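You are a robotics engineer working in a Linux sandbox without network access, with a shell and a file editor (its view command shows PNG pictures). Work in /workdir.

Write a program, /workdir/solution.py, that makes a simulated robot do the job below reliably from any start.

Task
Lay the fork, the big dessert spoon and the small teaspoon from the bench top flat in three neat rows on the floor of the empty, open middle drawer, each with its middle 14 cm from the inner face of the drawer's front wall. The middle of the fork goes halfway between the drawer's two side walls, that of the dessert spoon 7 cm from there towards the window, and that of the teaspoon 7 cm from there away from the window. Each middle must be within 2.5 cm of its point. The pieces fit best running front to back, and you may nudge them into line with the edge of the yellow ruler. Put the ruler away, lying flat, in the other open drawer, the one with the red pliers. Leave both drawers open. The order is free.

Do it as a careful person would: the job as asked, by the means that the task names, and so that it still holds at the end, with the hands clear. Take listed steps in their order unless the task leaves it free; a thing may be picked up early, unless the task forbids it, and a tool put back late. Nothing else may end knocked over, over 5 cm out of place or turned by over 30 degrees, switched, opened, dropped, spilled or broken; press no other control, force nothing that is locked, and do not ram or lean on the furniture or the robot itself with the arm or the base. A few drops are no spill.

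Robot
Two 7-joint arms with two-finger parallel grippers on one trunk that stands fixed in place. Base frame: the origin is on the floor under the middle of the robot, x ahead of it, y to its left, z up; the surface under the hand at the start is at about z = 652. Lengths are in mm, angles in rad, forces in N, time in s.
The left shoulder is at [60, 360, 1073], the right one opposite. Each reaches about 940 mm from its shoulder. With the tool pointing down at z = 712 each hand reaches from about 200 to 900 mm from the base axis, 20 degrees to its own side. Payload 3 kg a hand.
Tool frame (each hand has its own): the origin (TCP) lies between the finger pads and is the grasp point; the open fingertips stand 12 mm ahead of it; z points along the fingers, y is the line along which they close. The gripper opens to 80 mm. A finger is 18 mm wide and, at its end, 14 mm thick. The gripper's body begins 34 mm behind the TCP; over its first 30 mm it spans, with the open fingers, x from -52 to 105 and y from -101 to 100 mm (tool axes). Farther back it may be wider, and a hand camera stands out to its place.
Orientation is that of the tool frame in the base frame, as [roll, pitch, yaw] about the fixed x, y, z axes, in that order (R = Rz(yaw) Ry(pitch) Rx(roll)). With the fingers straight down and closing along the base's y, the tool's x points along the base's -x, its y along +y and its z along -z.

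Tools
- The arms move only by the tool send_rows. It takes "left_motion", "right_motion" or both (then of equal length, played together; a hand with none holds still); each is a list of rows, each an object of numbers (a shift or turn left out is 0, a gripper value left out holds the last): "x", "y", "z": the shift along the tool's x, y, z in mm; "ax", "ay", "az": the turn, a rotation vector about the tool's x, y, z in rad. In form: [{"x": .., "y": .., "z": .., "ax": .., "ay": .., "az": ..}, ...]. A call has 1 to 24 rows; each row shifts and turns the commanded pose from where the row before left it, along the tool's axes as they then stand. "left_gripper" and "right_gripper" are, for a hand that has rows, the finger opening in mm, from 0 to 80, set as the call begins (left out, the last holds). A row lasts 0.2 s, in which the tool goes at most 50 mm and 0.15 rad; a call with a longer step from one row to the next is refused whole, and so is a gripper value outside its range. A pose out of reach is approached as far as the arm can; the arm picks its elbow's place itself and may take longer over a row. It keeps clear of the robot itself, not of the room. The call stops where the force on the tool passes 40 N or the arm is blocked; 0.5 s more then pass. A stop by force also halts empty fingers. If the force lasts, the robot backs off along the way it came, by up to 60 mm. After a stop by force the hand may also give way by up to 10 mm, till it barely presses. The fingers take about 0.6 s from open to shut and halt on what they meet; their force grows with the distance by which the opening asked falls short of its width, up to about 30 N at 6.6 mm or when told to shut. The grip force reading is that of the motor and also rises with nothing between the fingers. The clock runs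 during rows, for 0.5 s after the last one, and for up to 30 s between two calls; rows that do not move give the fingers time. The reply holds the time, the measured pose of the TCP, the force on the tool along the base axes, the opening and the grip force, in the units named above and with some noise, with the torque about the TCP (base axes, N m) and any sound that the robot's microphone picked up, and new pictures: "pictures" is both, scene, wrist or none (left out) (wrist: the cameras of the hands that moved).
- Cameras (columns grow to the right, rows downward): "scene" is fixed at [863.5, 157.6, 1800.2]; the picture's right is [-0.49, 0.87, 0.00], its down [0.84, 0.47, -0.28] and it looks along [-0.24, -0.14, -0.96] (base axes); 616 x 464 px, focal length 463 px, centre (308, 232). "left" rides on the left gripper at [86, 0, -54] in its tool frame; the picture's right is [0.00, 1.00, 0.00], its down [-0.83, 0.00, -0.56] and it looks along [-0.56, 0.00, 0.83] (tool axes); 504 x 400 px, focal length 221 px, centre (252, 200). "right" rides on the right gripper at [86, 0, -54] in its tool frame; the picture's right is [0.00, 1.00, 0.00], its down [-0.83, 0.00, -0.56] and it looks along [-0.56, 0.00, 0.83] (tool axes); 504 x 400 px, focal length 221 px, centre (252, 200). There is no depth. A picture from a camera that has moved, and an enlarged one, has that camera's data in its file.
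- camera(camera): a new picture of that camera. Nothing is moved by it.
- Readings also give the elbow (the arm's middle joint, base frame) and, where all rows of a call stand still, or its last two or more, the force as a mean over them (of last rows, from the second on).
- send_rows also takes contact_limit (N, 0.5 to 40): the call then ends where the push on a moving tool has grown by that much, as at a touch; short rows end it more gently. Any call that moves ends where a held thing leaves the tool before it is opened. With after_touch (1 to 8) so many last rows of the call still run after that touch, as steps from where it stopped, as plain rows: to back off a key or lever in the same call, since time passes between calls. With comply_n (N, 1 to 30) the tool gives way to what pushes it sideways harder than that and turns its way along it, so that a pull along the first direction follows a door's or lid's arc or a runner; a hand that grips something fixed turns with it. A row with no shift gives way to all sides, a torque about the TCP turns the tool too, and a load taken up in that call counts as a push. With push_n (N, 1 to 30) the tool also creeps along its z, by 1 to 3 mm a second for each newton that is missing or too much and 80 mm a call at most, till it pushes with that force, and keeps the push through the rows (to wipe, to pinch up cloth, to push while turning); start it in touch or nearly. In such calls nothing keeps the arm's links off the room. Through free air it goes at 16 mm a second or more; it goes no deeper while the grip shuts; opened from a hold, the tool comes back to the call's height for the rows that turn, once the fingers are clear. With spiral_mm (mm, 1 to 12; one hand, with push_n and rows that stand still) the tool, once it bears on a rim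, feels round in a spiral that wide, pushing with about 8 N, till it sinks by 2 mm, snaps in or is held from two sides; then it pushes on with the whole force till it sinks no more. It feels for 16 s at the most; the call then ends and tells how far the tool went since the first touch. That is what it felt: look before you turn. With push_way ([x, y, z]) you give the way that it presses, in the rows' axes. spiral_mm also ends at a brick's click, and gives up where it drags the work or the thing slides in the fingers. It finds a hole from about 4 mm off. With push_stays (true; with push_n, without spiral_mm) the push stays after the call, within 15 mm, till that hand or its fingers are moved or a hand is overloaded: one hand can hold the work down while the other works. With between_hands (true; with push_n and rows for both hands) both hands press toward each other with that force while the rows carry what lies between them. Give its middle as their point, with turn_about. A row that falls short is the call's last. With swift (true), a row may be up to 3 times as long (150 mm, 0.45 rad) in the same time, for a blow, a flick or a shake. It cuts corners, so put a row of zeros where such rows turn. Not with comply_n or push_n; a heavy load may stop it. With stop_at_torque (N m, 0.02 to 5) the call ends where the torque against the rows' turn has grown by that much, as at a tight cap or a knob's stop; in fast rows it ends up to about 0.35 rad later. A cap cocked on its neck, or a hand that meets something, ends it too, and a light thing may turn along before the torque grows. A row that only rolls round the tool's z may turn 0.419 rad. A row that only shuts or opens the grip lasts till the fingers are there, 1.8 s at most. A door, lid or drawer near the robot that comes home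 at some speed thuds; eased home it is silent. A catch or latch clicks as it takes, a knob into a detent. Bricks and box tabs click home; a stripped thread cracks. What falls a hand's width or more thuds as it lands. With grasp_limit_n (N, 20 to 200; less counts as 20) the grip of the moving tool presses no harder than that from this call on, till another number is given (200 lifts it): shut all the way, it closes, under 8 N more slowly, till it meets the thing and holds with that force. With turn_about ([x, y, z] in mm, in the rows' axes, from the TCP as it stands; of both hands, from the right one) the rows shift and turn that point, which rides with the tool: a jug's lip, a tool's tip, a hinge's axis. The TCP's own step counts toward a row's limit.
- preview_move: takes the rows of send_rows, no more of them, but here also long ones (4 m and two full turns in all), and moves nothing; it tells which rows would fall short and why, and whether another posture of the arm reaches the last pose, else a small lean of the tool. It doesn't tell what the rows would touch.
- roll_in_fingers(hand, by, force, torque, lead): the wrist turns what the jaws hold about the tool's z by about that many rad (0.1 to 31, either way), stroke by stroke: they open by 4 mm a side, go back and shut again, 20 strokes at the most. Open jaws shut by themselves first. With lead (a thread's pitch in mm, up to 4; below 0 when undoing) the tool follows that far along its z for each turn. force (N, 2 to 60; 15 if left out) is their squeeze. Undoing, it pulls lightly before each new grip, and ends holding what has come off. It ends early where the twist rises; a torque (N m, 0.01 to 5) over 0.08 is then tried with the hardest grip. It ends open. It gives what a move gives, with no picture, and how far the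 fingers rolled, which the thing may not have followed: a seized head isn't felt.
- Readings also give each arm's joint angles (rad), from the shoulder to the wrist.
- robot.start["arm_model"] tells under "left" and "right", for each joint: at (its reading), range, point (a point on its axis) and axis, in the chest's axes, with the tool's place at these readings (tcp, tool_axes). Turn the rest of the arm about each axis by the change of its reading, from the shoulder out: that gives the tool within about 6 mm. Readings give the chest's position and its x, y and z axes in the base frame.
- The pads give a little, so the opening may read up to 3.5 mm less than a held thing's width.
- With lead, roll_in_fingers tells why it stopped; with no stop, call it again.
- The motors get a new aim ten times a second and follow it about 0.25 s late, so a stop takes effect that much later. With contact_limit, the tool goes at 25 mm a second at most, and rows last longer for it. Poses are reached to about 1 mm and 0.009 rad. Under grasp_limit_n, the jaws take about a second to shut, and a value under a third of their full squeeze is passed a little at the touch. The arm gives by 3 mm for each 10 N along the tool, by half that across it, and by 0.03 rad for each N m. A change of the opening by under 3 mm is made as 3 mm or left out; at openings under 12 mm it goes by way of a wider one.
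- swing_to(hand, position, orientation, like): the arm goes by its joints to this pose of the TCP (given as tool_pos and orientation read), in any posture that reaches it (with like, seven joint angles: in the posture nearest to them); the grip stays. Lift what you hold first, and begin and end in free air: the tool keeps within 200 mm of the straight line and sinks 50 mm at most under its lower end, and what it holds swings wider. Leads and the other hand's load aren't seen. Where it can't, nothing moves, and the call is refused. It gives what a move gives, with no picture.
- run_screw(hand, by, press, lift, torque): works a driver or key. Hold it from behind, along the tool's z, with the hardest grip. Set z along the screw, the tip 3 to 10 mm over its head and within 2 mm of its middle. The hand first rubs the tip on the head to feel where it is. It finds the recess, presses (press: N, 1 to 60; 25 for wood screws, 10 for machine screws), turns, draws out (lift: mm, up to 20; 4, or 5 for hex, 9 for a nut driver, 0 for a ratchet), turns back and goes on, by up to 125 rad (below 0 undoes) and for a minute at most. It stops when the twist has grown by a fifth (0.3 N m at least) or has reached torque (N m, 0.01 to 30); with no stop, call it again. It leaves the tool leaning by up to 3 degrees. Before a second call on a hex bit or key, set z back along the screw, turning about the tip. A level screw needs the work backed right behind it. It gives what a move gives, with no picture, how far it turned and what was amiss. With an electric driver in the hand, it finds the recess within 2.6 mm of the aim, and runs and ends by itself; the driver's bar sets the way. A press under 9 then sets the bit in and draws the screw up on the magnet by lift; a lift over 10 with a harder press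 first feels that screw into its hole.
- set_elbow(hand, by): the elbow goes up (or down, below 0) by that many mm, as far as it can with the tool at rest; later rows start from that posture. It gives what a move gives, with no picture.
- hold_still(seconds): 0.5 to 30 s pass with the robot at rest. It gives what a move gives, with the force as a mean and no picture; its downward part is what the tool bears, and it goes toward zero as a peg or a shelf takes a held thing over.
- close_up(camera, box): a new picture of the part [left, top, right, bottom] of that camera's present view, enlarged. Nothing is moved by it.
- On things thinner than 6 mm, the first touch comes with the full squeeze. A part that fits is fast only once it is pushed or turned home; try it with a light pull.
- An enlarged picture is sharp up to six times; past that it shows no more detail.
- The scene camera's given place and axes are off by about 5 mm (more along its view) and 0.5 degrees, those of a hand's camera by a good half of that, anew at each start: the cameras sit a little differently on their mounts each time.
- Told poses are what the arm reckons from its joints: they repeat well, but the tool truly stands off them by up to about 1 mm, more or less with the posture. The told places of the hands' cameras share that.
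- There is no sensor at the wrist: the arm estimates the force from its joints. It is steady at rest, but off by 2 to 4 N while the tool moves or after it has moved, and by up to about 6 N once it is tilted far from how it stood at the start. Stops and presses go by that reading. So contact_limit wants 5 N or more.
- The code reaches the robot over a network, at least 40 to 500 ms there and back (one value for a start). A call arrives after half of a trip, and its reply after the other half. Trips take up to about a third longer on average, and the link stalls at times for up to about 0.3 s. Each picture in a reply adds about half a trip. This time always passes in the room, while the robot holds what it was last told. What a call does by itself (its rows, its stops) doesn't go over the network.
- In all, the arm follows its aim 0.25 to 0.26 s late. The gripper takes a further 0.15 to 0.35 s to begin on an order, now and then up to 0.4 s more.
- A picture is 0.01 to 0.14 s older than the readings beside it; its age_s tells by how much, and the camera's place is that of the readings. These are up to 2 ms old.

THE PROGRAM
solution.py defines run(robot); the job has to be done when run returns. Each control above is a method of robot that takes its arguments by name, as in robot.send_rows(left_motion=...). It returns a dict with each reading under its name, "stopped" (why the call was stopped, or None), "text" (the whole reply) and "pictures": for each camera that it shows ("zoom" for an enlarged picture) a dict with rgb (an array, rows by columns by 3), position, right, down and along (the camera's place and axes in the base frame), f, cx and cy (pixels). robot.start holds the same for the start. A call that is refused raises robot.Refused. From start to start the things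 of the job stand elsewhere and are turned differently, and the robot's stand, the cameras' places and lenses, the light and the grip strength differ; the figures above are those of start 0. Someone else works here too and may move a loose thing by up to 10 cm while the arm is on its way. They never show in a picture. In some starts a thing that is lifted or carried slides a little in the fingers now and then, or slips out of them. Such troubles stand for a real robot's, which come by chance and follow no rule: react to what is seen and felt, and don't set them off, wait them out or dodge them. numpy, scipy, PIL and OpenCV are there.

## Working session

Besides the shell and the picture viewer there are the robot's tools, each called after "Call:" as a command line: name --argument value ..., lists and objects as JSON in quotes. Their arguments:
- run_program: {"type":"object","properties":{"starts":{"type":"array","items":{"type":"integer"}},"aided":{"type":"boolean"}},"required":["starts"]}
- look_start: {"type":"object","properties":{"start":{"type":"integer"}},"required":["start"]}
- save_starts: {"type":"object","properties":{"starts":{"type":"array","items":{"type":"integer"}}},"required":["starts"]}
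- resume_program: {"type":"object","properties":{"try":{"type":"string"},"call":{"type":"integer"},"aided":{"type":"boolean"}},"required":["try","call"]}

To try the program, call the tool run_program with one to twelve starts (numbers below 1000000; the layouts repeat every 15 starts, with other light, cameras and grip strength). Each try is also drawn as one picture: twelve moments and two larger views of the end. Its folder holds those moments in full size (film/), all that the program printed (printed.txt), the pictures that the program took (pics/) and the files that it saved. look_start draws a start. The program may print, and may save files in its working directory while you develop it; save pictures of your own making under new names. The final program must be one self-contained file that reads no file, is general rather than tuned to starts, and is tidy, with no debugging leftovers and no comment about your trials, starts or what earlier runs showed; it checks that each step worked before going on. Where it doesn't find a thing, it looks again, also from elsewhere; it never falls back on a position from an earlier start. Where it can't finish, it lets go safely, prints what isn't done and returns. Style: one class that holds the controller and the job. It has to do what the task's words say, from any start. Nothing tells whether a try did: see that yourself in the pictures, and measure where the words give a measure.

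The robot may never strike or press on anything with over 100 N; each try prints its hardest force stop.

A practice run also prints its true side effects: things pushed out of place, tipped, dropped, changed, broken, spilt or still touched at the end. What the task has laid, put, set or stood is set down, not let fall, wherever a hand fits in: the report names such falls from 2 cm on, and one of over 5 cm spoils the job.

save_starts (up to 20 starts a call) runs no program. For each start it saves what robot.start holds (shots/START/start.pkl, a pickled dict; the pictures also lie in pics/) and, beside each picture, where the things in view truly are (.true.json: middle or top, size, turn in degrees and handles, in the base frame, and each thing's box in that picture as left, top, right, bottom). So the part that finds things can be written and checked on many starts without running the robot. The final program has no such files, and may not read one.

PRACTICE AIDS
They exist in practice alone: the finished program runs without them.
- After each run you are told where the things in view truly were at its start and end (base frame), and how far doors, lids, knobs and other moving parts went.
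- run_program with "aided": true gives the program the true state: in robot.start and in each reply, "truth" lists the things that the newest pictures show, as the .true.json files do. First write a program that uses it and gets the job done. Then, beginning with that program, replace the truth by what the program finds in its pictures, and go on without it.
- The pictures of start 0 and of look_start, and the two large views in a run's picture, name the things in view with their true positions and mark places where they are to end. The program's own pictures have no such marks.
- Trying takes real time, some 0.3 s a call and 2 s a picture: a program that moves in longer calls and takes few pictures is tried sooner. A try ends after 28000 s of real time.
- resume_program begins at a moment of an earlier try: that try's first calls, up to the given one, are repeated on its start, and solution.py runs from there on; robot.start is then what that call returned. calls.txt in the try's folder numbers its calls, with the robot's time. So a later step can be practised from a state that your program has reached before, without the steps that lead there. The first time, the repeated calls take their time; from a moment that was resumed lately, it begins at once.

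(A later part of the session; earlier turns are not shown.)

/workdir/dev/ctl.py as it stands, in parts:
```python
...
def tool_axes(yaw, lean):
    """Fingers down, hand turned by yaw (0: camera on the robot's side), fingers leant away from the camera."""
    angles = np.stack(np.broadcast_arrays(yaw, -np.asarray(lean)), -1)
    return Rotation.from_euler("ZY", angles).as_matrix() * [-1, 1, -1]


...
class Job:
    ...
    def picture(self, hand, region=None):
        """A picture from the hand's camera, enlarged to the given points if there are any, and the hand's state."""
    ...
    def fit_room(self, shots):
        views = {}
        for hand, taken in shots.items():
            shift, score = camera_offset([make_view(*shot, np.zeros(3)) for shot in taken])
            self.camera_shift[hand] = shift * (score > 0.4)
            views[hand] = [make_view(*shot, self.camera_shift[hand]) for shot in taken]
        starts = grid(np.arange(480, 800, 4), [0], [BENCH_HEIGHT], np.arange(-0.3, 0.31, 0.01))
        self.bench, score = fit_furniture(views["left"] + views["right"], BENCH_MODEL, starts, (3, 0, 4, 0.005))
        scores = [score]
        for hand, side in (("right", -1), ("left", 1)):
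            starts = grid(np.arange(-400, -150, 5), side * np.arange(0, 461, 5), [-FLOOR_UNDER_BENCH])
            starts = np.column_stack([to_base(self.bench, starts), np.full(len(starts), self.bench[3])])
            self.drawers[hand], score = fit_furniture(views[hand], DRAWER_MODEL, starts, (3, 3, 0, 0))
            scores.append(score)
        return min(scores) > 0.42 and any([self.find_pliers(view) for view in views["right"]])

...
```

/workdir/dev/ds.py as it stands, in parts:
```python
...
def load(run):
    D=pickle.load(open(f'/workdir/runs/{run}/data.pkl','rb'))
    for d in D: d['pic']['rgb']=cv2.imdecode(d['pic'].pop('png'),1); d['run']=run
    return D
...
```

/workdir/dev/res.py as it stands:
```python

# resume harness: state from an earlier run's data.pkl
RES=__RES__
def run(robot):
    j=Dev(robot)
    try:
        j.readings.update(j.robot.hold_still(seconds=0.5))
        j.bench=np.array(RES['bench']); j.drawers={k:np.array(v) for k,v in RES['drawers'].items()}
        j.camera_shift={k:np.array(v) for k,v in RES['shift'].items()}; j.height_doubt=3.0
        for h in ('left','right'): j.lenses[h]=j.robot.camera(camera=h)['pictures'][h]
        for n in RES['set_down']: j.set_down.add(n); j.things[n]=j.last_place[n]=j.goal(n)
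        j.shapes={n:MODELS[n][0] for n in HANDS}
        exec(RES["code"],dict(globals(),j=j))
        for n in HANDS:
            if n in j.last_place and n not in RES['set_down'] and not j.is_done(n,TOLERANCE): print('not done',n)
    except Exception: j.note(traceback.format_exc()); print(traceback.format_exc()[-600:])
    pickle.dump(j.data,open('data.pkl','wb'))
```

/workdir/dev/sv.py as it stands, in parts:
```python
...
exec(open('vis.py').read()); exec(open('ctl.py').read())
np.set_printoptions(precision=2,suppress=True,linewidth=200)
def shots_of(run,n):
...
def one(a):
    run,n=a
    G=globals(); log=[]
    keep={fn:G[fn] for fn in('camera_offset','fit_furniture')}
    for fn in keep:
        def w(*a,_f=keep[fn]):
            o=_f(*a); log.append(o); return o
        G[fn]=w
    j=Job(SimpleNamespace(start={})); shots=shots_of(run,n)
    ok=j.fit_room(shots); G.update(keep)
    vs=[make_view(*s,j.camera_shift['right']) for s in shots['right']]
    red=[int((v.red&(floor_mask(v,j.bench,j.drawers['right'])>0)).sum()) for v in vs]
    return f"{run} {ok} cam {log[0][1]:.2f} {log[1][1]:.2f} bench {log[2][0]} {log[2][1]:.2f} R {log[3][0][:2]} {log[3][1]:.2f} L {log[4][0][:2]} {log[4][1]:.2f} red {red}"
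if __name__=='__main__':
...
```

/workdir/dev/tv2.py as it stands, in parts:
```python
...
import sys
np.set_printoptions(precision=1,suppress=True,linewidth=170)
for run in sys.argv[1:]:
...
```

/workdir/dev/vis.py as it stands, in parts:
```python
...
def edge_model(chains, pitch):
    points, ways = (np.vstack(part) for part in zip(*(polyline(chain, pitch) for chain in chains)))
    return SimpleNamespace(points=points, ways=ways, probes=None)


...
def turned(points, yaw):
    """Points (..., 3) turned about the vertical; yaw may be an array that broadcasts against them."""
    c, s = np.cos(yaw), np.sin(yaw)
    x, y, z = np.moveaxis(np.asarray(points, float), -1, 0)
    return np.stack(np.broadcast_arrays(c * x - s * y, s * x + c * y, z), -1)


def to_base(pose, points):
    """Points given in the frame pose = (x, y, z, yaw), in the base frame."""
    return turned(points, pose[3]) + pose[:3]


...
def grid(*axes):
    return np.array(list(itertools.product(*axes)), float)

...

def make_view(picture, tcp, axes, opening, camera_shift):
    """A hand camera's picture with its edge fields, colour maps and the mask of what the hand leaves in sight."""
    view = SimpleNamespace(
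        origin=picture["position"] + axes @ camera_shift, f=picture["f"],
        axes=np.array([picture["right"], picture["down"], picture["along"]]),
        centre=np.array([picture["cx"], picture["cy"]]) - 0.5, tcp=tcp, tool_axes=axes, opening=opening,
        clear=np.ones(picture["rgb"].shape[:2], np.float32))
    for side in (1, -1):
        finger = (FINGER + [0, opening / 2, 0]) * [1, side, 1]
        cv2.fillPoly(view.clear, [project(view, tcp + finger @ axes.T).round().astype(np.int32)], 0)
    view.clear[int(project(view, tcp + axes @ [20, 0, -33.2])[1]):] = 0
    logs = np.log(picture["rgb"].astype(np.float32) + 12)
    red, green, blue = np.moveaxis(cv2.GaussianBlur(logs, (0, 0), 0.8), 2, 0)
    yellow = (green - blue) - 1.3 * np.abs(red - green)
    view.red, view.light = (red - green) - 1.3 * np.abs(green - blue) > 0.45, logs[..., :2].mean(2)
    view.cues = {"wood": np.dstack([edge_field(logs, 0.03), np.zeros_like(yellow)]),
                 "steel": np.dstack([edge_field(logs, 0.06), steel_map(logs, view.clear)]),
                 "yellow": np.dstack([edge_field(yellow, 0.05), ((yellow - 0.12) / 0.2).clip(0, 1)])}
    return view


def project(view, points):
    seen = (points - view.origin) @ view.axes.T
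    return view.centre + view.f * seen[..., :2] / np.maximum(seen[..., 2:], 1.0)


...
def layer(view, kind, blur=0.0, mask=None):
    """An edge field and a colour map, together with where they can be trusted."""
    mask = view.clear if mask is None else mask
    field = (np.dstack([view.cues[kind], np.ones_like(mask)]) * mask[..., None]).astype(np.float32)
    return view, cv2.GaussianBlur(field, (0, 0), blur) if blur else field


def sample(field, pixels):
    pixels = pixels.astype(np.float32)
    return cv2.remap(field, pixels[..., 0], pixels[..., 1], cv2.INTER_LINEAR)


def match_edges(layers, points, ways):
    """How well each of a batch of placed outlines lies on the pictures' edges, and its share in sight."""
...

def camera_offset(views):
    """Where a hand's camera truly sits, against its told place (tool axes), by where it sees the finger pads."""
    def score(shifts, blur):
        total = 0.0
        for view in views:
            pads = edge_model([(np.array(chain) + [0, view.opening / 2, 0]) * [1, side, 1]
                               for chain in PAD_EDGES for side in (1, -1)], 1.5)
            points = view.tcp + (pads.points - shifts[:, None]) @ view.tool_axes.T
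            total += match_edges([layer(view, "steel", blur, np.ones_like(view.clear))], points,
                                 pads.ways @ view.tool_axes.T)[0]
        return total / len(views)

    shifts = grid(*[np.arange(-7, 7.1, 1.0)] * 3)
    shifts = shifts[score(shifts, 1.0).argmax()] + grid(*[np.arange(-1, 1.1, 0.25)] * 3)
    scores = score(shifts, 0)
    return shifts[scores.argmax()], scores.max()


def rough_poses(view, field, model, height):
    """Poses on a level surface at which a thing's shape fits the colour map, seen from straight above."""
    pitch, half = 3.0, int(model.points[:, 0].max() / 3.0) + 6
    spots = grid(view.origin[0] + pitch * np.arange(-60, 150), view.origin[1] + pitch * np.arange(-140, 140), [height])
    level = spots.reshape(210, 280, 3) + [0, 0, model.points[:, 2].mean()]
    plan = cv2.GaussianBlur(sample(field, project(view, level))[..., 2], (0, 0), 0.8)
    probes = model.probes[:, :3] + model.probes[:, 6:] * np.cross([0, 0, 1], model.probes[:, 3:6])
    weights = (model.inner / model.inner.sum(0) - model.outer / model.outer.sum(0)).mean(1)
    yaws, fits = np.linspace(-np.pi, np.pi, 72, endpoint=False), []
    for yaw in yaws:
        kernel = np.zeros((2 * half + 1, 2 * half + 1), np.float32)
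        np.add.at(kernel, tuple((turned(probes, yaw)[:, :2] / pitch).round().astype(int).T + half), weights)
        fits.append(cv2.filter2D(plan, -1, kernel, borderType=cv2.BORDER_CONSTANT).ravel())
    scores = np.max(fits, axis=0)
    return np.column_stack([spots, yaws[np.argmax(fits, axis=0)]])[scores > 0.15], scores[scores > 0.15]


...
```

```bash
cd /workdir/dev && python - <<'E'
s=open('vis.py').read()
a=s[s.index("def camera_offset(views):"):s.index("def rough_poses(")]
b='''def camera_offset(views):
    """How a hand's camera truly sits, as a shift (tool axes) and a roll, by where it sees the open fingers' pads."""
    def score(offsets, blur):
        field = np.mean([layer(each, "steel", blur, np.ones_like(each.clear))[1] for each in views], axis=0)
        seen = (view.tcp - view.origin + (pads.points - offsets[:, None, :3]) @ view.tool_axes.T) @ view.axes.T
        points = view.origin + turned(seen, offsets[:, 3:]) @ view.axes
        return match_edges([(view, field)], points, pads.ways @ view.tool_axes.T)[0]

    view = views[0]
    pads = edge_model([(np.array(chain) + [0, view.opening / 2, 0]) * [1, side, 1]
                       for chain in PAD_EDGES for side in (1, -1)], 1.5)
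    offsets = grid(*[np.arange(-14, 14.1, 1.0)] * 3, [0])
    for shifts, blur in ((np.arange(-2, 2.1, 0.5), 1.0), (np.arange(-1, 1.1, 0.25), 1.0)):
        offsets = offsets[score(offsets, blur).argmax()] + grid(*[shifts] * 3, np.outer(shifts, 0.01)[:, 0])
    scores = score(offsets, 0)
    return offsets[scores.argmax()], scores.max()


'''
b=b.replace('''    for shifts, blur in ((np.arange(-2, 2.1, 0.5), 1.0), (np.arange(-1, 1.1, 0.25), 1.0)):
        offsets = offsets[score(offsets, blur).argmax()] + grid(*[shifts] * 3, np.outer(shifts, 0.01)[:, 0])
''','''    for step in (0.5, 0.25):
        offsets = offsets[score(offsets, 1.0).argmax()] + grid(*[step * np.arange(-4, 5)] * 4) * [1, 1, 1, 0.01]
''')
s=s.replace(a,b)
s=s.replace('''def make_view(picture, tcp, axes, opening, camera_shift):''','''def make_view(picture, tcp, axes, opening, offset):''')
s=s.replace('''origin=picture["position"] + axes @ camera_shift, f=picture["f"],
        axes=np.array([picture["right"], picture["down"], picture["along"]]),''','''origin=picture["position"] + axes @ offset[:3], f=picture["f"],
        axes=turned(np.column_stack([picture["right"], picture["down"], picture["along"]]), offset[3]).T,''')
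open('vis.py','w').write(s)
c=open('ctl.py').read()
c=c.replace('''            shift, score = camera_offset([make_view(*shot, np.zeros(3)) for shot in taken])
            self.camera_shift[hand] = shift * (score > 0.4)''','''            offset, score = camera_offset([make_view(*shot, np.zeros(4)) for shot in taken])
            self.camera_shift[hand] = offset * (score > 0.4)''')
c=c.replace('camera_shift','mounts').replace("        self.mounts = {}\n","        self.mounts = {}                       # how far each hand's camera sits off its told place\n")
open('ctl.py','w').write(c)
for f in('aid2.py','res.py','sv.py'):
    t=open(f).read().replace('camera_shift','mounts'); open(f,'w').write(t)
t=open('sv.py').read().replace('cam {log[0][1]:.2f} {log[1][1]:.2f} bench','cam {log[0][0]*[1,1,1,100]} {log[0][1]:.2f} {log[1][0]*[1,1,1,100]} {log[1][1]:.2f} bench').replace(' red {red}','').replace('precision=2','precision=1').replace("{log[2][0]}","{log[2][0][[0,2,3]]*[1,1,100]}")
open('sv.py','w').write(t)
E
grep -n mounts ctl.py; OMP_NUM_THREADS=1 OPENBLAS_NUM_THREADS=1 python sv.py 020,023,031,032 | sed 's/  */ /g; s/\[ /[/g; s/^0.._start//'
```

```text
98:        self.mounts = {}                       # how far each hand's camera sits off its told place
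344:            self.mounts[hand] = offset * (score > 0.4)
345:            views[hand] = [make_view(*shot, self.mounts[hand]) for shot in taken]
379:        view = make_view(*self.picture(hand, None if on_bench or hand == "right" else floor), self.mounts[hand])
450:        view = make_view(*self.picture(hand), self.mounts[hand])
62 True cam [-0.2 -1.5 5.5 0.5] 0.79 [-1. -0.2 10.5 0.2] 0.80 bench [649.9 800.5 0.1] 0.73 R [381.6 -268.3] 0.69 L [382. 195.3] 0.68
24 True cam [-0.8 0.8 5. 0.2] 0.75 [-0.2 3. -1. 0. ] 0.77 bench [598.5 802.5 0.2] 0.80 R [331.6 -313.3] 0.63 L [331.5 148.3] 0.68
25 True cam [-2.8 1.2 3.5 0.2] 0.79 [-0.5 1.8 0.2 0. ] 0.79 bench [649.9 796. 0.7] 0.55 R [380.7 -314.2] 0.70 L [380. 146.7] 0.65
26 True cam [1.8 1.2 1.2 0.2] 0.78 [-5. -4. 7. -0.2] 0.78 bench [649.5 798.5 0.3] 0.70 R [379.9 -270.9] 0.66 L [381.6 199.3] 0.65
27 True cam [0.2 3.8 -1. 0. ] 0.78 [2.2 1.2 -2.2 0. ] 0.76 bench [649.1 800.5 0. ] 0.70 R [380.2 -220.1] 0.71 L [384.1 245.2] 0.67
28 True cam [-0.2 -1. 2.2 -0.2] 0.73 [-4. -1. 5.2 0.5] 0.74 bench [648.4 799.5 0.1] 0.70 R [380.5 -218.8] 0.67 L [382.6 247.2] 0.65
29 True cam [1.2 1.2 4.8 -0.5] 0.78 [0. 1.2 2. 0.2] 0.82 bench [597.5 798.5 0.4] 0.67 R [328.3 -320. ] 0.68 L [327.6 146. ] 0.66
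30 True cam [4.2 2.5 -2.2 0.5] 0.77 [2.2 2.2 -0.5 0. ] 0.76 bench [650.2 798.5 0.5] 0.72 R [381.3 -216.6] 0.69 L [380. 248.3] 0.66
31 True cam [3. -1.2 -1.2 -0.5] 0.82 [-1.2 -2.5 5. -0.2] 0.84 bench [649.9 798.5 0.3] 0.66 R [381. -272.7] 0.66 L [381.4 197.3] 0.62
32 True cam [1.8 -0.2 1.5 -0.2] 0.73 [-1. 0. 3.8 -0.2] 0.77 bench [650.6 798.5 -0.1] 0.70 R [381. -265.9] 0.69 L [384. 198.7] 0.68
33 True cam [1. -1.2 0.2 -0.2] 0.78 [-0.8 1.8 3.2 0.2] 0.77 bench [649.1 798.5 0.1] 0.70 R [378.9 -314.6] 0.64 L [381.2 146.7] 0.68
34 True cam [-0.2 -0.2 2. 0. ] 0.80 [-3. 0. 5.5 -0.2] 0.80 bench [648.7 796.5 0.3] 0.48 R [379.9 -265.7] 0.70 L [379.1 198.8] 0.66
35 True cam [2.2 -2.8 0.2 -0.2] 0.77 [0. -4. 3. 0.] 0.78 bench [648.8 799.5 -0.1] 0.66 R [379.6 -211.1] 0.67 L [382.9 247.5] 0.69
36 True cam [0. -2.8 3.2 0. ] 0.76 [-4. -2.5 7.8 0.8] 0.78 bench [649.5 799.5 0.3] 0.69 R [383.3 -269.7] 0.68 L [381.3 196.3] 0.66
37 True cam [2.2 -2. -1.2 0.5] 0.78 [-2.2 -0.2 3.8 -0.2] 0.79 bench [649.5 799.5 -0.1] 0.71 R [381. -268.8] 0.68 L [383.1 196.5] 0.64
38 True cam [0.5 2.8 2.5 -0.2] 0.72 [1.5 2. -1.8 -0.5] 0.75 bench [599.6 800.5 -0.2] 0.66 R [331.7 -268.7] 0.62 L [335.9 198.7] 0.66
39 True cam [0.2 0.5 2.5 0. ] 0.78 [2.8 -0.8 3.5 0.2] 0.83 bench [599.6 799.5 0.3] 0.73 R [331.8 -319. ] 0.67 L [333.9 145.8] 0.65
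40 True cam [1.8 -0.8 -2.5 0.8] 0.75 [-1.2 -2.2 4.2 0.2] 0.81 bench [648.8 800. 0.1] 0.70 R [380.1 -315.2] 0.66 L [382.4 145.7] 0.71
41 True cam [2.5 -1.8 -2.8 0.5] 0.75 [0.2 -3. 3.8 0.2] 0.78 bench [649.5 800. 0.2] 0.72 R [381.4 -267.8] 0.69 L [384.5 197. ] 0.66
42 True cam [1.8 -2. 3.8 0.2] 0.75 [3.2 2. 0.8 0.2] 0.80 bench [651.2 798.5 0.1] 0.69 R [382.3 -216.7] 0.64 L [385.3 249.2] 0.67
43 True cam [1.5 -0.5 2.5 -0.2] 0.79 [3.5 -0.8 1.2 0.2] 0.73 bench [648.4 801.5 -0.2] 0.73 R [380.2 -218.8] 0.66 L [384.4 247.1] 0.69
44 True cam [1.8 0.5 -5.8 0. ] 0.72 [-1.2 -1.5 1.8 -0.5] 0.77 bench [600. 800. -0.1] 0.82 R [330.3 -311.8] 0.66 L [335.6 147.5] 0.68
45 True cam [-2.5 -3. 2.8 0.5] 0.77 [-2.5 0.5 3.2 0. ] 0.78 bench [649.9 799.5 0.1] 0.66 R [380.8 -218.5] 0.69 L [382.9 247.9] 0.64
46 True cam [0.5 2.2 0.5 -0.8] 0.77 [-0.5 1. 0.8 0.2] 0.76 bench [650.2 798.5 0.3] 0.63 R [382.7 -267.2] 0.69 L [381.7 194.1] 0.68
47 True cam [-0.5 0.8 6.2 0.5] 0.76 [-0.5 -2.8 0.8 0. ] 0.77 bench [650.5 801.5 0. ] 0.70 R [383.6 -268. ] 0.63 L [385.9 196.7] 0.64
48 True cam [-0.2 0.5 -0.8 -0.2] 0.76 [3. 2.8 -2.5 -0.5] 0.79 bench [649.9 796.5 0.4] 0.55 R [380.2 -317.8] 0.65 L [377.8 144.6] 0.63
49 True cam [0. 2. 2. 0.] 0.80 [0.5 2.5 -4.2 -0.2] 0.77 bench [649.5 798.5 -0.1] 0.63 R [379.7 -265.8] 0.67 L [380.5 195.3] 0.66
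50 True cam [-1.5 -1.5 4.2 -0.8] 0.76 [3.8 1.5 -4.5 0. ] 0.80 bench [648.8 801.5 -0.2] 0.64 R [380.7 -218.5] 0.69 L [385.1 248.1] 0.67
51 True cam [0.5 0. -1.2 0. ] 0.76 [-1.2 3.5 2.2 -0.5] 0.78 bench [649.5 799. -0.2] 0.67 R [379. -268.9] 0.66 L [383.6 195.6] 0.69
52 True cam [1.2 -0.2 -0.8 0. ] 0.76 [-1.5 -2.8 6. 0.5] 0.79 bench [648.8 799. -0.2] 0.77 R [377.9 -267.2] 0.68 L [382.5 197.2] 0.67
53 True cam [-1.2 -0.2 6.2 -0.2] 0.74 [-1.5 -2.8 6.5 -0.5] 0.74 bench [600. 799.5 -0.1] 0.71 R [332.2 -270.6] 0.62 L [332.5 195.4] 0.65
54 True cam [-1. 1.8 2.5 0. ] 0.75 [0. 2. 3.2 0.5] 0.79 bench [599.3 798.5 0.5] 0.74 R [331.2 -315.3] 0.69 L [332.9 146.1] 0.67
55 True cam [0. 1.8 -1.5 0.2] 0.77 [-3. -3. 4.5 0.2] 0.81 bench [648.4 799.5 -0.1] 0.65 R [378.5 -320.9] 0.67 L [382.1 143.3] 0.68
56 True cam [-1.2 0.5 1.8 0.8] 0.75 [0.8 -2. 0. 0.5] 0.77 bench [649.5 798. -0.4] 0.61 R [381.6 -263.1] 0.61 L [383. 197.6] 0.64
57 True cam [-2.8 1.2 4.5 -0.2] 0.76 [0. 2. 4. 0.5] 0.78 bench [649.5 797.5 0.1] 0.70 R [383. -219.5] 0.64 L [379.9 245.7] 0.65
58 True cam [1.8 3.2 2.2 0.2] 0.77 [1.8 -1.8 -0.5 0. ] 0.74 bench [648.8 799.5 0.3] 0.77 R [380.5 -219.8] 0.72 L [381.8 250.8] 0.69
59 True cam [2.5 -0.2 -2.2 0. ] 0.72 [0. -2.2 -1.8 0.5] 0.76 bench [598.1 801.5 0.1] 0.76 R [330.1 -309.3] 0.59 L [334. 146.7] 0.66
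1005 True cam [2.5 1.5 2. 0. ] 0.74 [4.8 0.2 -3.5 -0.5] 0.80 bench [649.9 798.5 -0.3] 0.73 R [379.2 -221.3] 0.65 L [383.9 245.8] 0.66
2011 True cam [1.8 -0.2 2. -0.2] 0.81 [0.2 0.2 2. -0.5] 0.83 bench [650.3 798.5 -0.1] 0.62 R [381.4 -269.1] 0.66 L [382.6 197.1] 0.63
3017 True cam [-5.8 1.2 3.8 0.2] 0.81 [-0.2 5. 3. 0.2] 0.80 bench [648.7 800. 0.4] 0.59 R [381.2 -270.5] 0.63 L [382. 195.1] 0.65
4024 True cam [-0.2 0.2 1.2 -0.2] 0.77 [2.5 1.2 -2.8 0.5] 0.75 bench [649.5 796. -0.2] 0.67 R [377.2 -265.8] 0.62 L [381.9 201.1] 0.67
5031 True cam [1.2 3. 1.5 0. ] 0.77 [1.5 0.2 6.2 0.5] 0.77 bench [649.1 800.5 0.4] 0.70 R [383. -263.7] 0.64 L [381.7 194.9] 0.70
60 True cam [-0.5 -1.5 3. -0.2] 0.79 [0.2 -1.8 -2.8 0. ] 0.79 bench [648.8 799.5 -0.3] 0.67 R [380.1 -216.8] 0.68 L [383.5 248.9] 0.70
6038 True cam [-3. 1. 3.8 0.2] 0.75 [-0.8 0.8 2.2 -0.2] 0.76 bench [597.8 800.5 0.4] 0.69 R [330.9 -269.2] 0.68 L [327.3 198.2] 0.64
61 True cam [1.5 -3.5 -1.5 0. ] 0.80 [-1.5 -3.2 0.8 0. ] 0.81 bench [649.5 799. -0.2] 0.69 R [381.6 -266.4] 0.67 L [383.2 195.6] 0.68
62 True cam [0. -1.2 5.5 0. ] 0.79 [-1. -0.2 10.5 0.2] 0.81 bench [649.9 798.5 0. ] 0.67 R [381. -269.] 0.67 L [383.2 194.5] 0.67
7044 True cam [-0.5 -0.8 -0.8 0. ] 0.73 [2.2 -0.2 -3.8 0. ] 0.78 bench [600. 799. 0.3] 0.72 R [331.2 -320.1] 0.65 L [335. 146.3] 0.64
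8051 True cam [1. 1.8 -1.5 -0.5] 0.72 [1.2 -3.2 -1.5 0.2] 0.71 bench [650.2 797. 0.1] 0.68 R [378.9 -266.4] 0.68 L [383.1 195.8] 0.63
9058 True cam [1.2 1.2 -1. -0.2] 0.78 [-0.5 -1.2 0.2 -0.5] 0.79 bench [649.5 798.5 0.3] 0.62 R [381.5 -219.2] 0.65 L [382.3 246.2] 0.67
```

```bash
cd /workdir/dev && python - <<'E'
import pickle,glob,numpy as np
from scipy.spatial.transform import Rotation
np.set_printoptions(precision=2,suppress=True,linewidth=200)
CA=np.array([[0, 1, 0], [-0.826, 0, -0.563], [-0.563, 0, 0.826]])
S={}
for f in sorted(glob.glob('../runs/02[03]_*/data.pkl')):
    D=pickle.load(open(f,'rb'))
    for k,d in enumerate(D):
        tcp,ax,w=d['pose'][d['cam']]; p=d['pic']
        key=(d['cam'],k) if k<4 else (d['cam'],'high' if tcp[2]>860 else 'low')
        A=np.array([p['right'],p['down'],p['along']]); U,_,V=np.linalg.svd(A.T@CA)
        S.setdefault(key,[]).append(np.r_[(p['position']-tcp)@ax,1000*Rotation.from_matrix(ax.T@U@V).as_rotvec()])
for k,v in S.items(): print(k,len(v),np.mean(v,0),np.std(v,0))
E
```

```text
('right', 0) 24 [ 86.5   -0.34 -54.38   1.32   1.68  -0.08] [0.29 0.32 0.23 1.21 1.4  1.09]
('left', 1) 24 [ 87.    -0.68 -53.34   0.22   0.91  -0.3 ] [0.28 0.25 0.25 1.4  1.81 1.34]
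('right', 2) 24 [ 86.44  -0.54 -54.3   -0.34   1.07  -0.22] [0.33 0.32 0.3  1.26 1.78 1.06]
('left', 3) 24 [ 87.03  -0.6  -53.47   1.05   0.98   0.11] [0.4  0.24 0.29 1.54 1.72 0.83]
('left', 'high') 125 [ 87.11  -0.65 -53.51   0.1    1.27  -0.42] [0.31 0.28 0.34 1.3  1.52 1.01]
('left', 'low') 89 [ 87.24  -0.61 -53.28   0.05   1.16  -0.39] [0.18 0.19 0.26 1.05 1.09 1.18]
('right', 'high') 106 [ 86.52  -0.55 -54.36  -0.19   0.62  -0.37] [0.22 0.22 0.26 1.11 1.3  1.26]
('right', 'low') 79 [ 86.55  -0.54 -54.24  -0.02   1.2   -0.24] [0.22 0.24 0.23 1.25 0.97 1.07]
```

```bash
cd /workdir/dev && python - <<'E'
s=open('vis.py').read()
a=s[s.index("def camera_offset(views):"):s.index("def rough_poses(")]
b='''def camera_offset(views):
    """How a hand's camera truly sits, as a shift (tool axes) and a roll, by where it sees the open fingers' pads."""
    def score(offsets, blur):
        field = np.mean([layer(each, "steel", blur, np.ones_like(each.clear))[1] for each in views], axis=0)
        seen = turned(told - offsets[:, None, :3] @ view.tool_axes.T @ view.axes.T, offsets[:, 3:])
        return match_edges([(view, field)], view.origin + seen @ view.axes, pads.ways @ view.tool_axes.T)[0]

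    view, steps = views[0], np.arange(-4, 5)
    pads = edge_model([(np.array(chain) + [0, view.opening / 2, 0]) * [1, side, 1]
                       for chain in PAD_EDGES for side in (1, -1)], 1.5)
    told = np.mean([(each.tcp + pads.points @ each.tool_axes.T - each.origin) @ each.axes.T for each in views], axis=0)
    offsets = grid(range(-10, 11), range(-10, 11), range(-15, 16), [0])
    for scale in (0.5, 0.25):
        offsets = offsets[score(offsets, 1.0).argmax()] + scale * grid(steps, steps, steps, 0.01 * steps)
    scores = score(offsets, 0)
    return offsets[scores.argmax()], scores.max()


'''
s=s.replace(a,b); open('vis.py','w').write(s)
c=open('ctl.py').read()
a='''        scores = [score]
'''
assert a in c
c=c.replace(a,'''        found = score > 0.3
''')
c=c.replace('''            scores.append(score)
        return min(scores) > 0.42 and any(''','''            found = found and score > 0.45
        return found and any(''')
open('ctl.py','w').write(c)
E
sed -n 338,358p ctl.py
cat > sv3.py <<'E'
from sv import *
import time
R=[];t=time.time()
for f in sorted(glob.glob('../shots/*/start.pkl')):
    s=pickle.load(open(f,'rb'))
    for h in('left','right'):
        ax=Rotation.from_euler('xyz',s[h+'_orientation']).as_matrix()
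        o,sc=camera_offset([make_view(s['pictures'][h],np.array(s[h+'_tool_pos']),ax,s[h+'_gripper_width'],np.zeros(4))]); R.append([*o[:3],100*o[3],100*sc])
R=np.array(R); print(len(R),R.mean(0),R.std(0),R.min(0),R.max(0),(time.time()-t)/len(R))
E
python sv3.py; OMP_NUM_THREADS=1 OPENBLAS_NUM_THREADS=1 python sv.py 020,023,031,032 > /tmp/sv.txt; grep -c True /tmp/sv.txt; grep False /tmp/sv.txt; python - <<'E'
import re,numpy as np
A=np.array([[float(x) for x in re.findall(r'-?\d+\.\d*',l.split('cam')[1])] for l in open('/tmp/sv.txt')])
np.set_printoptions(precision=2,suppress=True,linewidth=200); print(A.shape,A.min(0),A.max(0),sep='\n')
E
```

```text
        return False

    def fit_room(self, shots):
        views = {}
        for hand, taken in shots.items():
            offset, score = camera_offset([make_view(*shot, np.zeros(4)) for shot in taken])
            self.mounts[hand] = offset * (score > 0.4)
            views[hand] = [make_view(*shot, self.mounts[hand]) for shot in taken]
        starts = grid(np.arange(480, 800, 4), [0], [BENCH_HEIGHT], np.arange(-0.3, 0.31, 0.01))
        self.bench, score = fit_furniture(views["left"] + views["right"], BENCH_MODEL, starts, (3, 0, 4, 0.005))
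        found = score > 0.3
        for hand, side in (("right", -1), ("left", 1)):
            starts = grid(np.arange(-400, -150, 5), side * np.arange(0, 461, 5), [-FLOOR_UNDER_BENCH])
            starts = np.column_stack([to_base(self.bench, starts), np.full(len(starts), self.bench[3])])
            self.drawers[hand], score = fit_furniture(views[hand], DRAWER_MODEL, starts, (3, 3, 0, 0))
            found = found and score > 0.45
        return found and any([self.find_pliers(view) for view in views["right"]])

    def find_pliers(self, view):
        """Note where the pliers lie, by their red handles and the jaws that may stand out at either end."""
        drawer = self.drawers["right"]
70 [-0.3  0.6  0.4  0.1 78.1] [2.8 1.8 2.9 0.4 3.6] [-6.2 -3.  -5.5 -1.  67.9] [ 6.8  4.2  7.8  0.8 84.6] 0.41796398844037735
49
(49, 20)
[  -5.8    -3.5    -5.8    -0.8     0.72   -5.     -4.     -4.5    -0.5     0.71  597.5   796.     -0.4     0.48  328.3  -320.9     0.59  327.3   143.3     0.62]
[   4.2     3.8     6.2     0.8     0.82    4.8     5.     10.5     0.8     0.84  651.2   802.5     0.7     0.82  383.6  -211.1     0.72  385.9   250.8     0.71]
```

Call:
save_starts --starts '[220,221,222,223,224,225,226,227,228,229,230,231,232,233,234,235,236,237,238,239]'

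```text
shots/220: start.pkl, pics/000_scene.true.json, pics/000_right.true.json, pics/000_left.true.json
shots/221: start.pkl, pics/000_scene.true.json, pics/000_right.true.json, pics/000_left.true.json
shots/222: start.pkl, pics/000_scene.true.json, pics/000_right.true.json, pics/000_left.true.json
shots/223: start.pkl, pics/000_scene.true.json, pics/000_right.true.json, pics/000_left.true.json
shots/224: start.pkl, pics/000_scene.true.json, pics/000_right.true.json, pics/000_left.true.json
shots/225: start.pkl, pics/000_scene.true.json, pics/000_right.true.json, pics/000_left.true.json
shots/226: start.pkl, pics/000_scene.true.json, pics/000_right.true.json, pics/000_left.true.json
shots/227: start.pkl, pics/000_scene.true.json, pics/000_right.true.json, pics/000_left.true.json
shots/228: start.pkl, pics/000_scene.true.json, pics/000_right.true.json, pics/000_left.true.json
shots/229: start.pkl, pics/000_scene.true.json, pics/000_right.true.json, pics/000_left.true.json
shots/230: start.pkl, pics/000_scene.true.json, pics/000_right.true.json, pics/000_left.true.json
shots/231: start.pkl, pics/000_scene.true.json, pics/000_right.true.json, pics/000_left.true.json
shots/232: start.pkl, pics/000_scene.true.json, pics/000_right.true.json, pics/000_left.true.json
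shots/233: start.pkl, pics/000_scene.true.json, pics/000_right.true.json, pics/000_left.true.json
shots/234: start.pkl, pics/000_scene.true.json, pics/000_right.true.json, pics/000_left.true.json
shots/235: start.pkl, pics/000_scene.true.json, pics/000_right.true.json, pics/000_left.true.json
shots/236: start.pkl, pics/000_scene.true.json, pics/000_right.true.json, pics/000_left.true.json
shots/237: start.pkl, pics/000_scene.true.json, pics/000_right.true.json, pics/000_left.true.json
shots/238: start.pkl, pics/000_scene.true.json, pics/000_right.true.json, pics/000_left.true.json
shots/239: start.pkl, pics/000_scene.true.json, pics/000_right.true.json, pics/000_left.true.json
```

Call:
save_starts --starts '[240,241,242,243,244,245,246,247,248,249,250,251,252,253,254,255,256,257,258,259]'

```text
shots/240: start.pkl, pics/000_scene.true.json, pics/000_right.true.json, pics/000_left.true.json
shots/241: start.pkl, pics/000_scene.true.json, pics/000_right.true.json, pics/000_left.true.json
shots/242: start.pkl, pics/000_scene.true.json, pics/000_right.true.json, pics/000_left.true.json
shots/243: start.pkl, pics/000_scene.true.json, pics/000_right.true.json, pics/000_left.true.json
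shots/244: start.pkl, pics/000_scene.true.json, pics/000_right.true.json, pics/000_left.true.json
shots/245: start.pkl, pics/000_scene.true.json, pics/000_right.true.json, pics/000_left.true.json
shots/246: start.pkl, pics/000_scene.true.json, pics/000_right.true.json, pics/000_left.true.json
shots/247: start.pkl, pics/000_scene.true.json, pics/000_right.true.json, pics/000_left.true.json
shots/248: start.pkl, pics/000_scene.true.json, pics/000_right.true.json, pics/000_left.true.json
shots/249: start.pkl, pics/000_scene.true.json, pics/000_right.true.json, pics/000_left.true.json
shots/250: start.pkl, pics/000_scene.true.json, pics/000_right.true.json, pics/000_left.true.json
shots/251: start.pkl, pics/000_scene.true.json, pics/000_right.true.json, pics/000_left.true.json
shots/252: start.pkl, pics/000_scene.true.json, pics/000_right.true.json, pics/000_left.true.json
shots/253: start.pkl, pics/000_scene.true.json, pics/000_right.true.json, pics/000_left.true.json
shots/254: start.pkl, pics/000_scene.true.json, pics/000_right.true.json, pics/000_left.true.json
shots/255: start.pkl, pics/000_scene.true.json, pics/000_right.true.json, pics/000_left.true.json
shots/256: start.pkl, pics/000_scene.true.json, pics/000_right.true.json, pics/000_left.true.json
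shots/257: start.pkl, pics/000_scene.true.json, pics/000_right.true.json, pics/000_left.true.json
shots/258: start.pkl, pics/000_scene.true.json, pics/000_right.true.json, pics/000_left.true.json
shots/259: start.pkl, pics/000_scene.true.json, pics/000_right.true.json, pics/000_left.true.json
```

Call:
save_starts --starts '[260,261,262,263,264,265,266,267,268,269,270,271,272,273,274,275,276,277,278,279]'

```text
shots/260: start.pkl, pics/000_scene.true.json, pics/000_right.true.json, pics/000_left.true.json
shots/261: start.pkl, pics/000_scene.true.json, pics/000_right.true.json, pics/000_left.true.json
shots/262: start.pkl, pics/000_scene.true.json, pics/000_right.true.json, pics/000_left.true.json
shots/263: start.pkl, pics/000_scene.true.json, pics/000_right.true.json, pics/000_left.true.json
shots/264: start.pkl, pics/000_scene.true.json, pics/000_right.true.json, pics/000_left.true.json
shots/265: start.pkl, pics/000_scene.true.json, pics/000_right.true.json, pics/000_left.true.json
shots/266: start.pkl, pics/000_scene.true.json, pics/000_right.true.json, pics/000_left.true.json
shots/267: start.pkl, pics/000_scene.true.json, pics/000_right.true.json, pics/000_left.true.json
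shots/268: start.pkl, pics/000_scene.true.json, pics/000_right.true.json, pics/000_left.true.json
shots/269: start.pkl, pics/000_scene.true.json, pics/000_right.true.json, pics/000_left.true.json
shots/270: start.pkl, pics/000_scene.true.json, pics/000_right.true.json, pics/000_left.true.json
shots/271: start.pkl, pics/000_scene.true.json, pics/000_right.true.json, pics/000_left.true.json
shots/272: start.pkl, pics/000_scene.true.json, pics/000_right.true.json, pics/000_left.true.json
shots/273: start.pkl, pics/000_scene.true.json, pics/000_right.true.json, pics/000_left.true.json
shots/274: start.pkl, pics/000_scene.true.json, pics/000_right.true.json, pics/000_left.true.json
shots/275: start.pkl, pics/000_scene.true.json, pics/000_right.true.json, pics/000_left.true.json
shots/276: start.pkl, pics/000_scene.true.json, pics/000_right.true.json, pics/000_left.true.json
shots/277: start.pkl, pics/000_scene.true.json, pics/000_right.true.json, pics/000_left.true.json
shots/278: start.pkl, pics/000_scene.true.json, pics/000_right.true.json, pics/000_left.true.json
shots/279: start.pkl, pics/000_scene.true.json, pics/000_right.true.json, pics/000_left.true.json
```

Call:
save_starts --starts '[280,281,282,283,284,285,286,287,288,289,290,291,292,293,294,295,296,297,298,299]'

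```text
shots/280: start.pkl, pics/000_scene.true.json, pics/000_right.true.json, pics/000_left.true.json
shots/281: start.pkl, pics/000_scene.true.json, pics/000_right.true.json, pics/000_left.true.json
shots/282: start.pkl, pics/000_scene.true.json, pics/000_right.true.json, pics/000_left.true.json
shots/283: start.pkl, pics/000_scene.true.json, pics/000_right.true.json, pics/000_left.true.json
shots/284: start.pkl, pics/000_scene.true.json, pics/000_right.true.json, pics/000_left.true.json
shots/285: start.pkl, pics/000_scene.true.json, pics/000_right.true.json, pics/000_left.true.json
shots/286: start.pkl, pics/000_scene.true.json, pics/000_right.true.json, pics/000_left.true.json
shots/287: start.pkl, pics/000_scene.true.json, pics/000_right.true.json, pics/000_left.true.json
shots/288: start.pkl, pics/000_scene.true.json, pics/000_right.true.json, pics/000_left.true.json
shots/289: start.pkl, pics/000_scene.true.json, pics/000_right.true.json, pics/000_left.true.json
shots/290: start.pkl, pics/000_scene.true.json, pics/000_right.true.json, pics/000_left.true.json
shots/291: start.pkl, pics/000_scene.true.json, pics/000_right.true.json, pics/000_left.true.json
shots/292: start.pkl, pics/000_scene.true.json, pics/000_right.true.json, pics/000_left.true.json
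shots/293: start.pkl, pics/000_scene.true.json, pics/000_right.true.json, pics/000_left.true.json
shots/294: start.pkl, pics/000_scene.true.json, pics/000_right.true.json, pics/000_left.true.json
shots/295: start.pkl, pics/000_scene.true.json, pics/000_right.true.json, pics/000_left.true.json
shots/296: start.pkl, pics/000_scene.true.json, pics/000_right.true.json, pics/000_left.true.json
shots/297: start.pkl, pics/000_scene.true.json, pics/000_right.true.json, pics/000_left.true.json
shots/298: start.pkl, pics/000_scene.true.json, pics/000_right.true.json, pics/000_left.true.json
shots/299: start.pkl, pics/000_scene.true.json, pics/000_right.true.json, pics/000_left.true.json
```

```bash
cd /workdir/dev && cat > sv4.py <<'E'
from sv import *
from ds import sheet
np.set_printoptions(precision=2,suppress=True,linewidth=200)
def f(i):
    s=pickle.load(open(f'../shots/{i}/start.pkl','rb')); T={}
    for c in('scene','left','right'):
        for t in json.load(open(f'../shots/{i}/pics/000_{c}.true.json'))['things']: T[t['name']]=t
    out=[]
    for h in('left','right'):
        ax=Rotation.from_euler('xyz',s[h+'_orientation']).as_matrix(); a=(s['pictures'][h],np.array(s[h+'_tool_pos']),ax,s[h+'_gripper_width'])
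        o,sc=camera_offset([make_view(*a,np.zeros(4))]); v=make_view(*a,o)
        rgb=a[0]['rgb'].astype(np.float32); logs=np.log(rgb+12)
        fing=(v.clear==0); fing[:330]=False
        r,g,b=np.median(logs[:250].reshape(-1,3),0)
        gray=logs.mean(2); noise=np.median(np.abs(gray-cv2.medianBlur(gray,3))[:250]+0)*1 ; noise=np.mean(np.abs(gray-cv2.medianBlur(gray,3))[:250])
        gm=np.hypot(*np.gradient(gray)); sharp=np.percentile(gm,99.7)
        yel=v.cues['yellow'][...,2]; 
        row=[i,h=='right',np.abs(o[:3]).max(),sc,g,r-g,g-b,100*noise,sharp,v.red.sum(),np.nan,np.nan]
        t=T.get('ruler')
        if t:
            pose=np.array([*t['centre'][:2],800,np.radians(t['yaw'])]); px=project(v,to_base(pose,grid(np.arange(-140,141,5),(-8,0,8),[3])))
            ok=sample(v.clear,px[None])[0]>0.99
            L=cv2.GaussianBlur(logs,(0,0),0.8); Y=(L[...,1]-L[...,2])-1.3*np.abs(L[...,0]-L[...,1])
            if ok.sum()>20: row[10]=np.percentile(sample(Y,px[None])[0][ok],30)
            m=(v.clear>0)&(yel<2); row[11]=np.percentile(Y[:250],90)
        out.append(row)
    return out
if __name__=='__main__':
    from multiprocessing import Pool
    with Pool(2) as P: R=np.array(sum(P.map(f,sorted(int(x) for x in os.listdir('../shots'))),[]),float)
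    np.save('/tmp/R.npy',R)
    for k,n in enumerate('i right off padscore bright r-g g-b noise sharp red rulerY bgY'.split()):
        if k<2: continue
        X=R[(R[:,1]==1)] if n in('red','rulerY','bgY') else R; X=X[~np.isnan(X[:,k])]; X=X[np.argsort(X[:,k])]
        print(n,len(X),'med %.2f'%np.median(X[:,k]),'| low',*[f'{int(x[0])}{"LR"[int(x[1])]}:{x[k]:.2f}' for x in X[:4]],'| high',*[f'{int(x[0])}{"LR"[int(x[1])]}:{x[k]:.2f}' for x in X[-4:]])
E
OMP_NUM_THREADS=1 OPENBLAS_NUM_THREADS=1 python sv4.py
```

```text
off 230 med 3.00 | low 231R:0.50 257L:0.50 249R:0.75 286L:0.75 | high 232R:8.75 274L:8.75 226R:9.00 234R:10.75
padscore 230 med 0.78 | low 206R:0.68 299R:0.70 280R:0.71 235R:0.72 | high 249L:0.86 260L:0.87 237L:0.87 274L:0.89
bright 230 med 4.62 | low 286R:4.25 207R:4.26 215R:4.29 205L:4.29 | high 214L:4.90 254L:4.91 9L:4.96 284L:5.03
r-g 230 med 0.28 | low 269R:0.11 254L:0.16 288L:0.16 279L:0.18 | high 226L:0.35 277L:0.36 212L:0.37 262L:0.39
g-b 230 med 0.31 | low 273L:0.17 14L:0.18 286L:0.19 288L:0.20 | high 277L:0.42 275L:0.43 226L:0.44 212L:0.45
noise 230 med 1.28 | low 246R:0.37 245R:0.42 222R:0.45 284L:0.46 | high 265L:2.47 210L:2.51 257L:2.53 202L:2.67
sharp 230 med 0.63 | low 6R:0.37 245R:0.39 259L:0.40 282L:0.42 | high 265L:1.04 214R:1.04 257L:1.05 254L:1.08
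red 115 med 727.00 | low 9R:0.00 203R:0.00 220R:0.00 264R:0.00 | high 281R:1368.00 216R:1381.00 2R:1417.00 4R:1488.00
rulerY 115 med 0.56 | low 253R:0.39 243R:0.40 202R:0.44 288R:0.45 | high 268R:0.64 269R:0.65 299R:0.65 280R:0.66
bgY 115 med 0.01 | low 285R:-0.05 200R:-0.05 243R:-0.04 289R:-0.04 | high 275R:0.06 201R:0.07 280R:0.07 269R:0.14
```

```bash
cd /workdir && cat dev/vis.py dev/ctl.py > solution.py && python -c "import solution" && awk 'length>120' solution.py | wc -l; for i in 9 203 220 264; do grep -c pliers shots/$i/pics/000_right.true.json; done
```

```text
0
1
0
0
1
```

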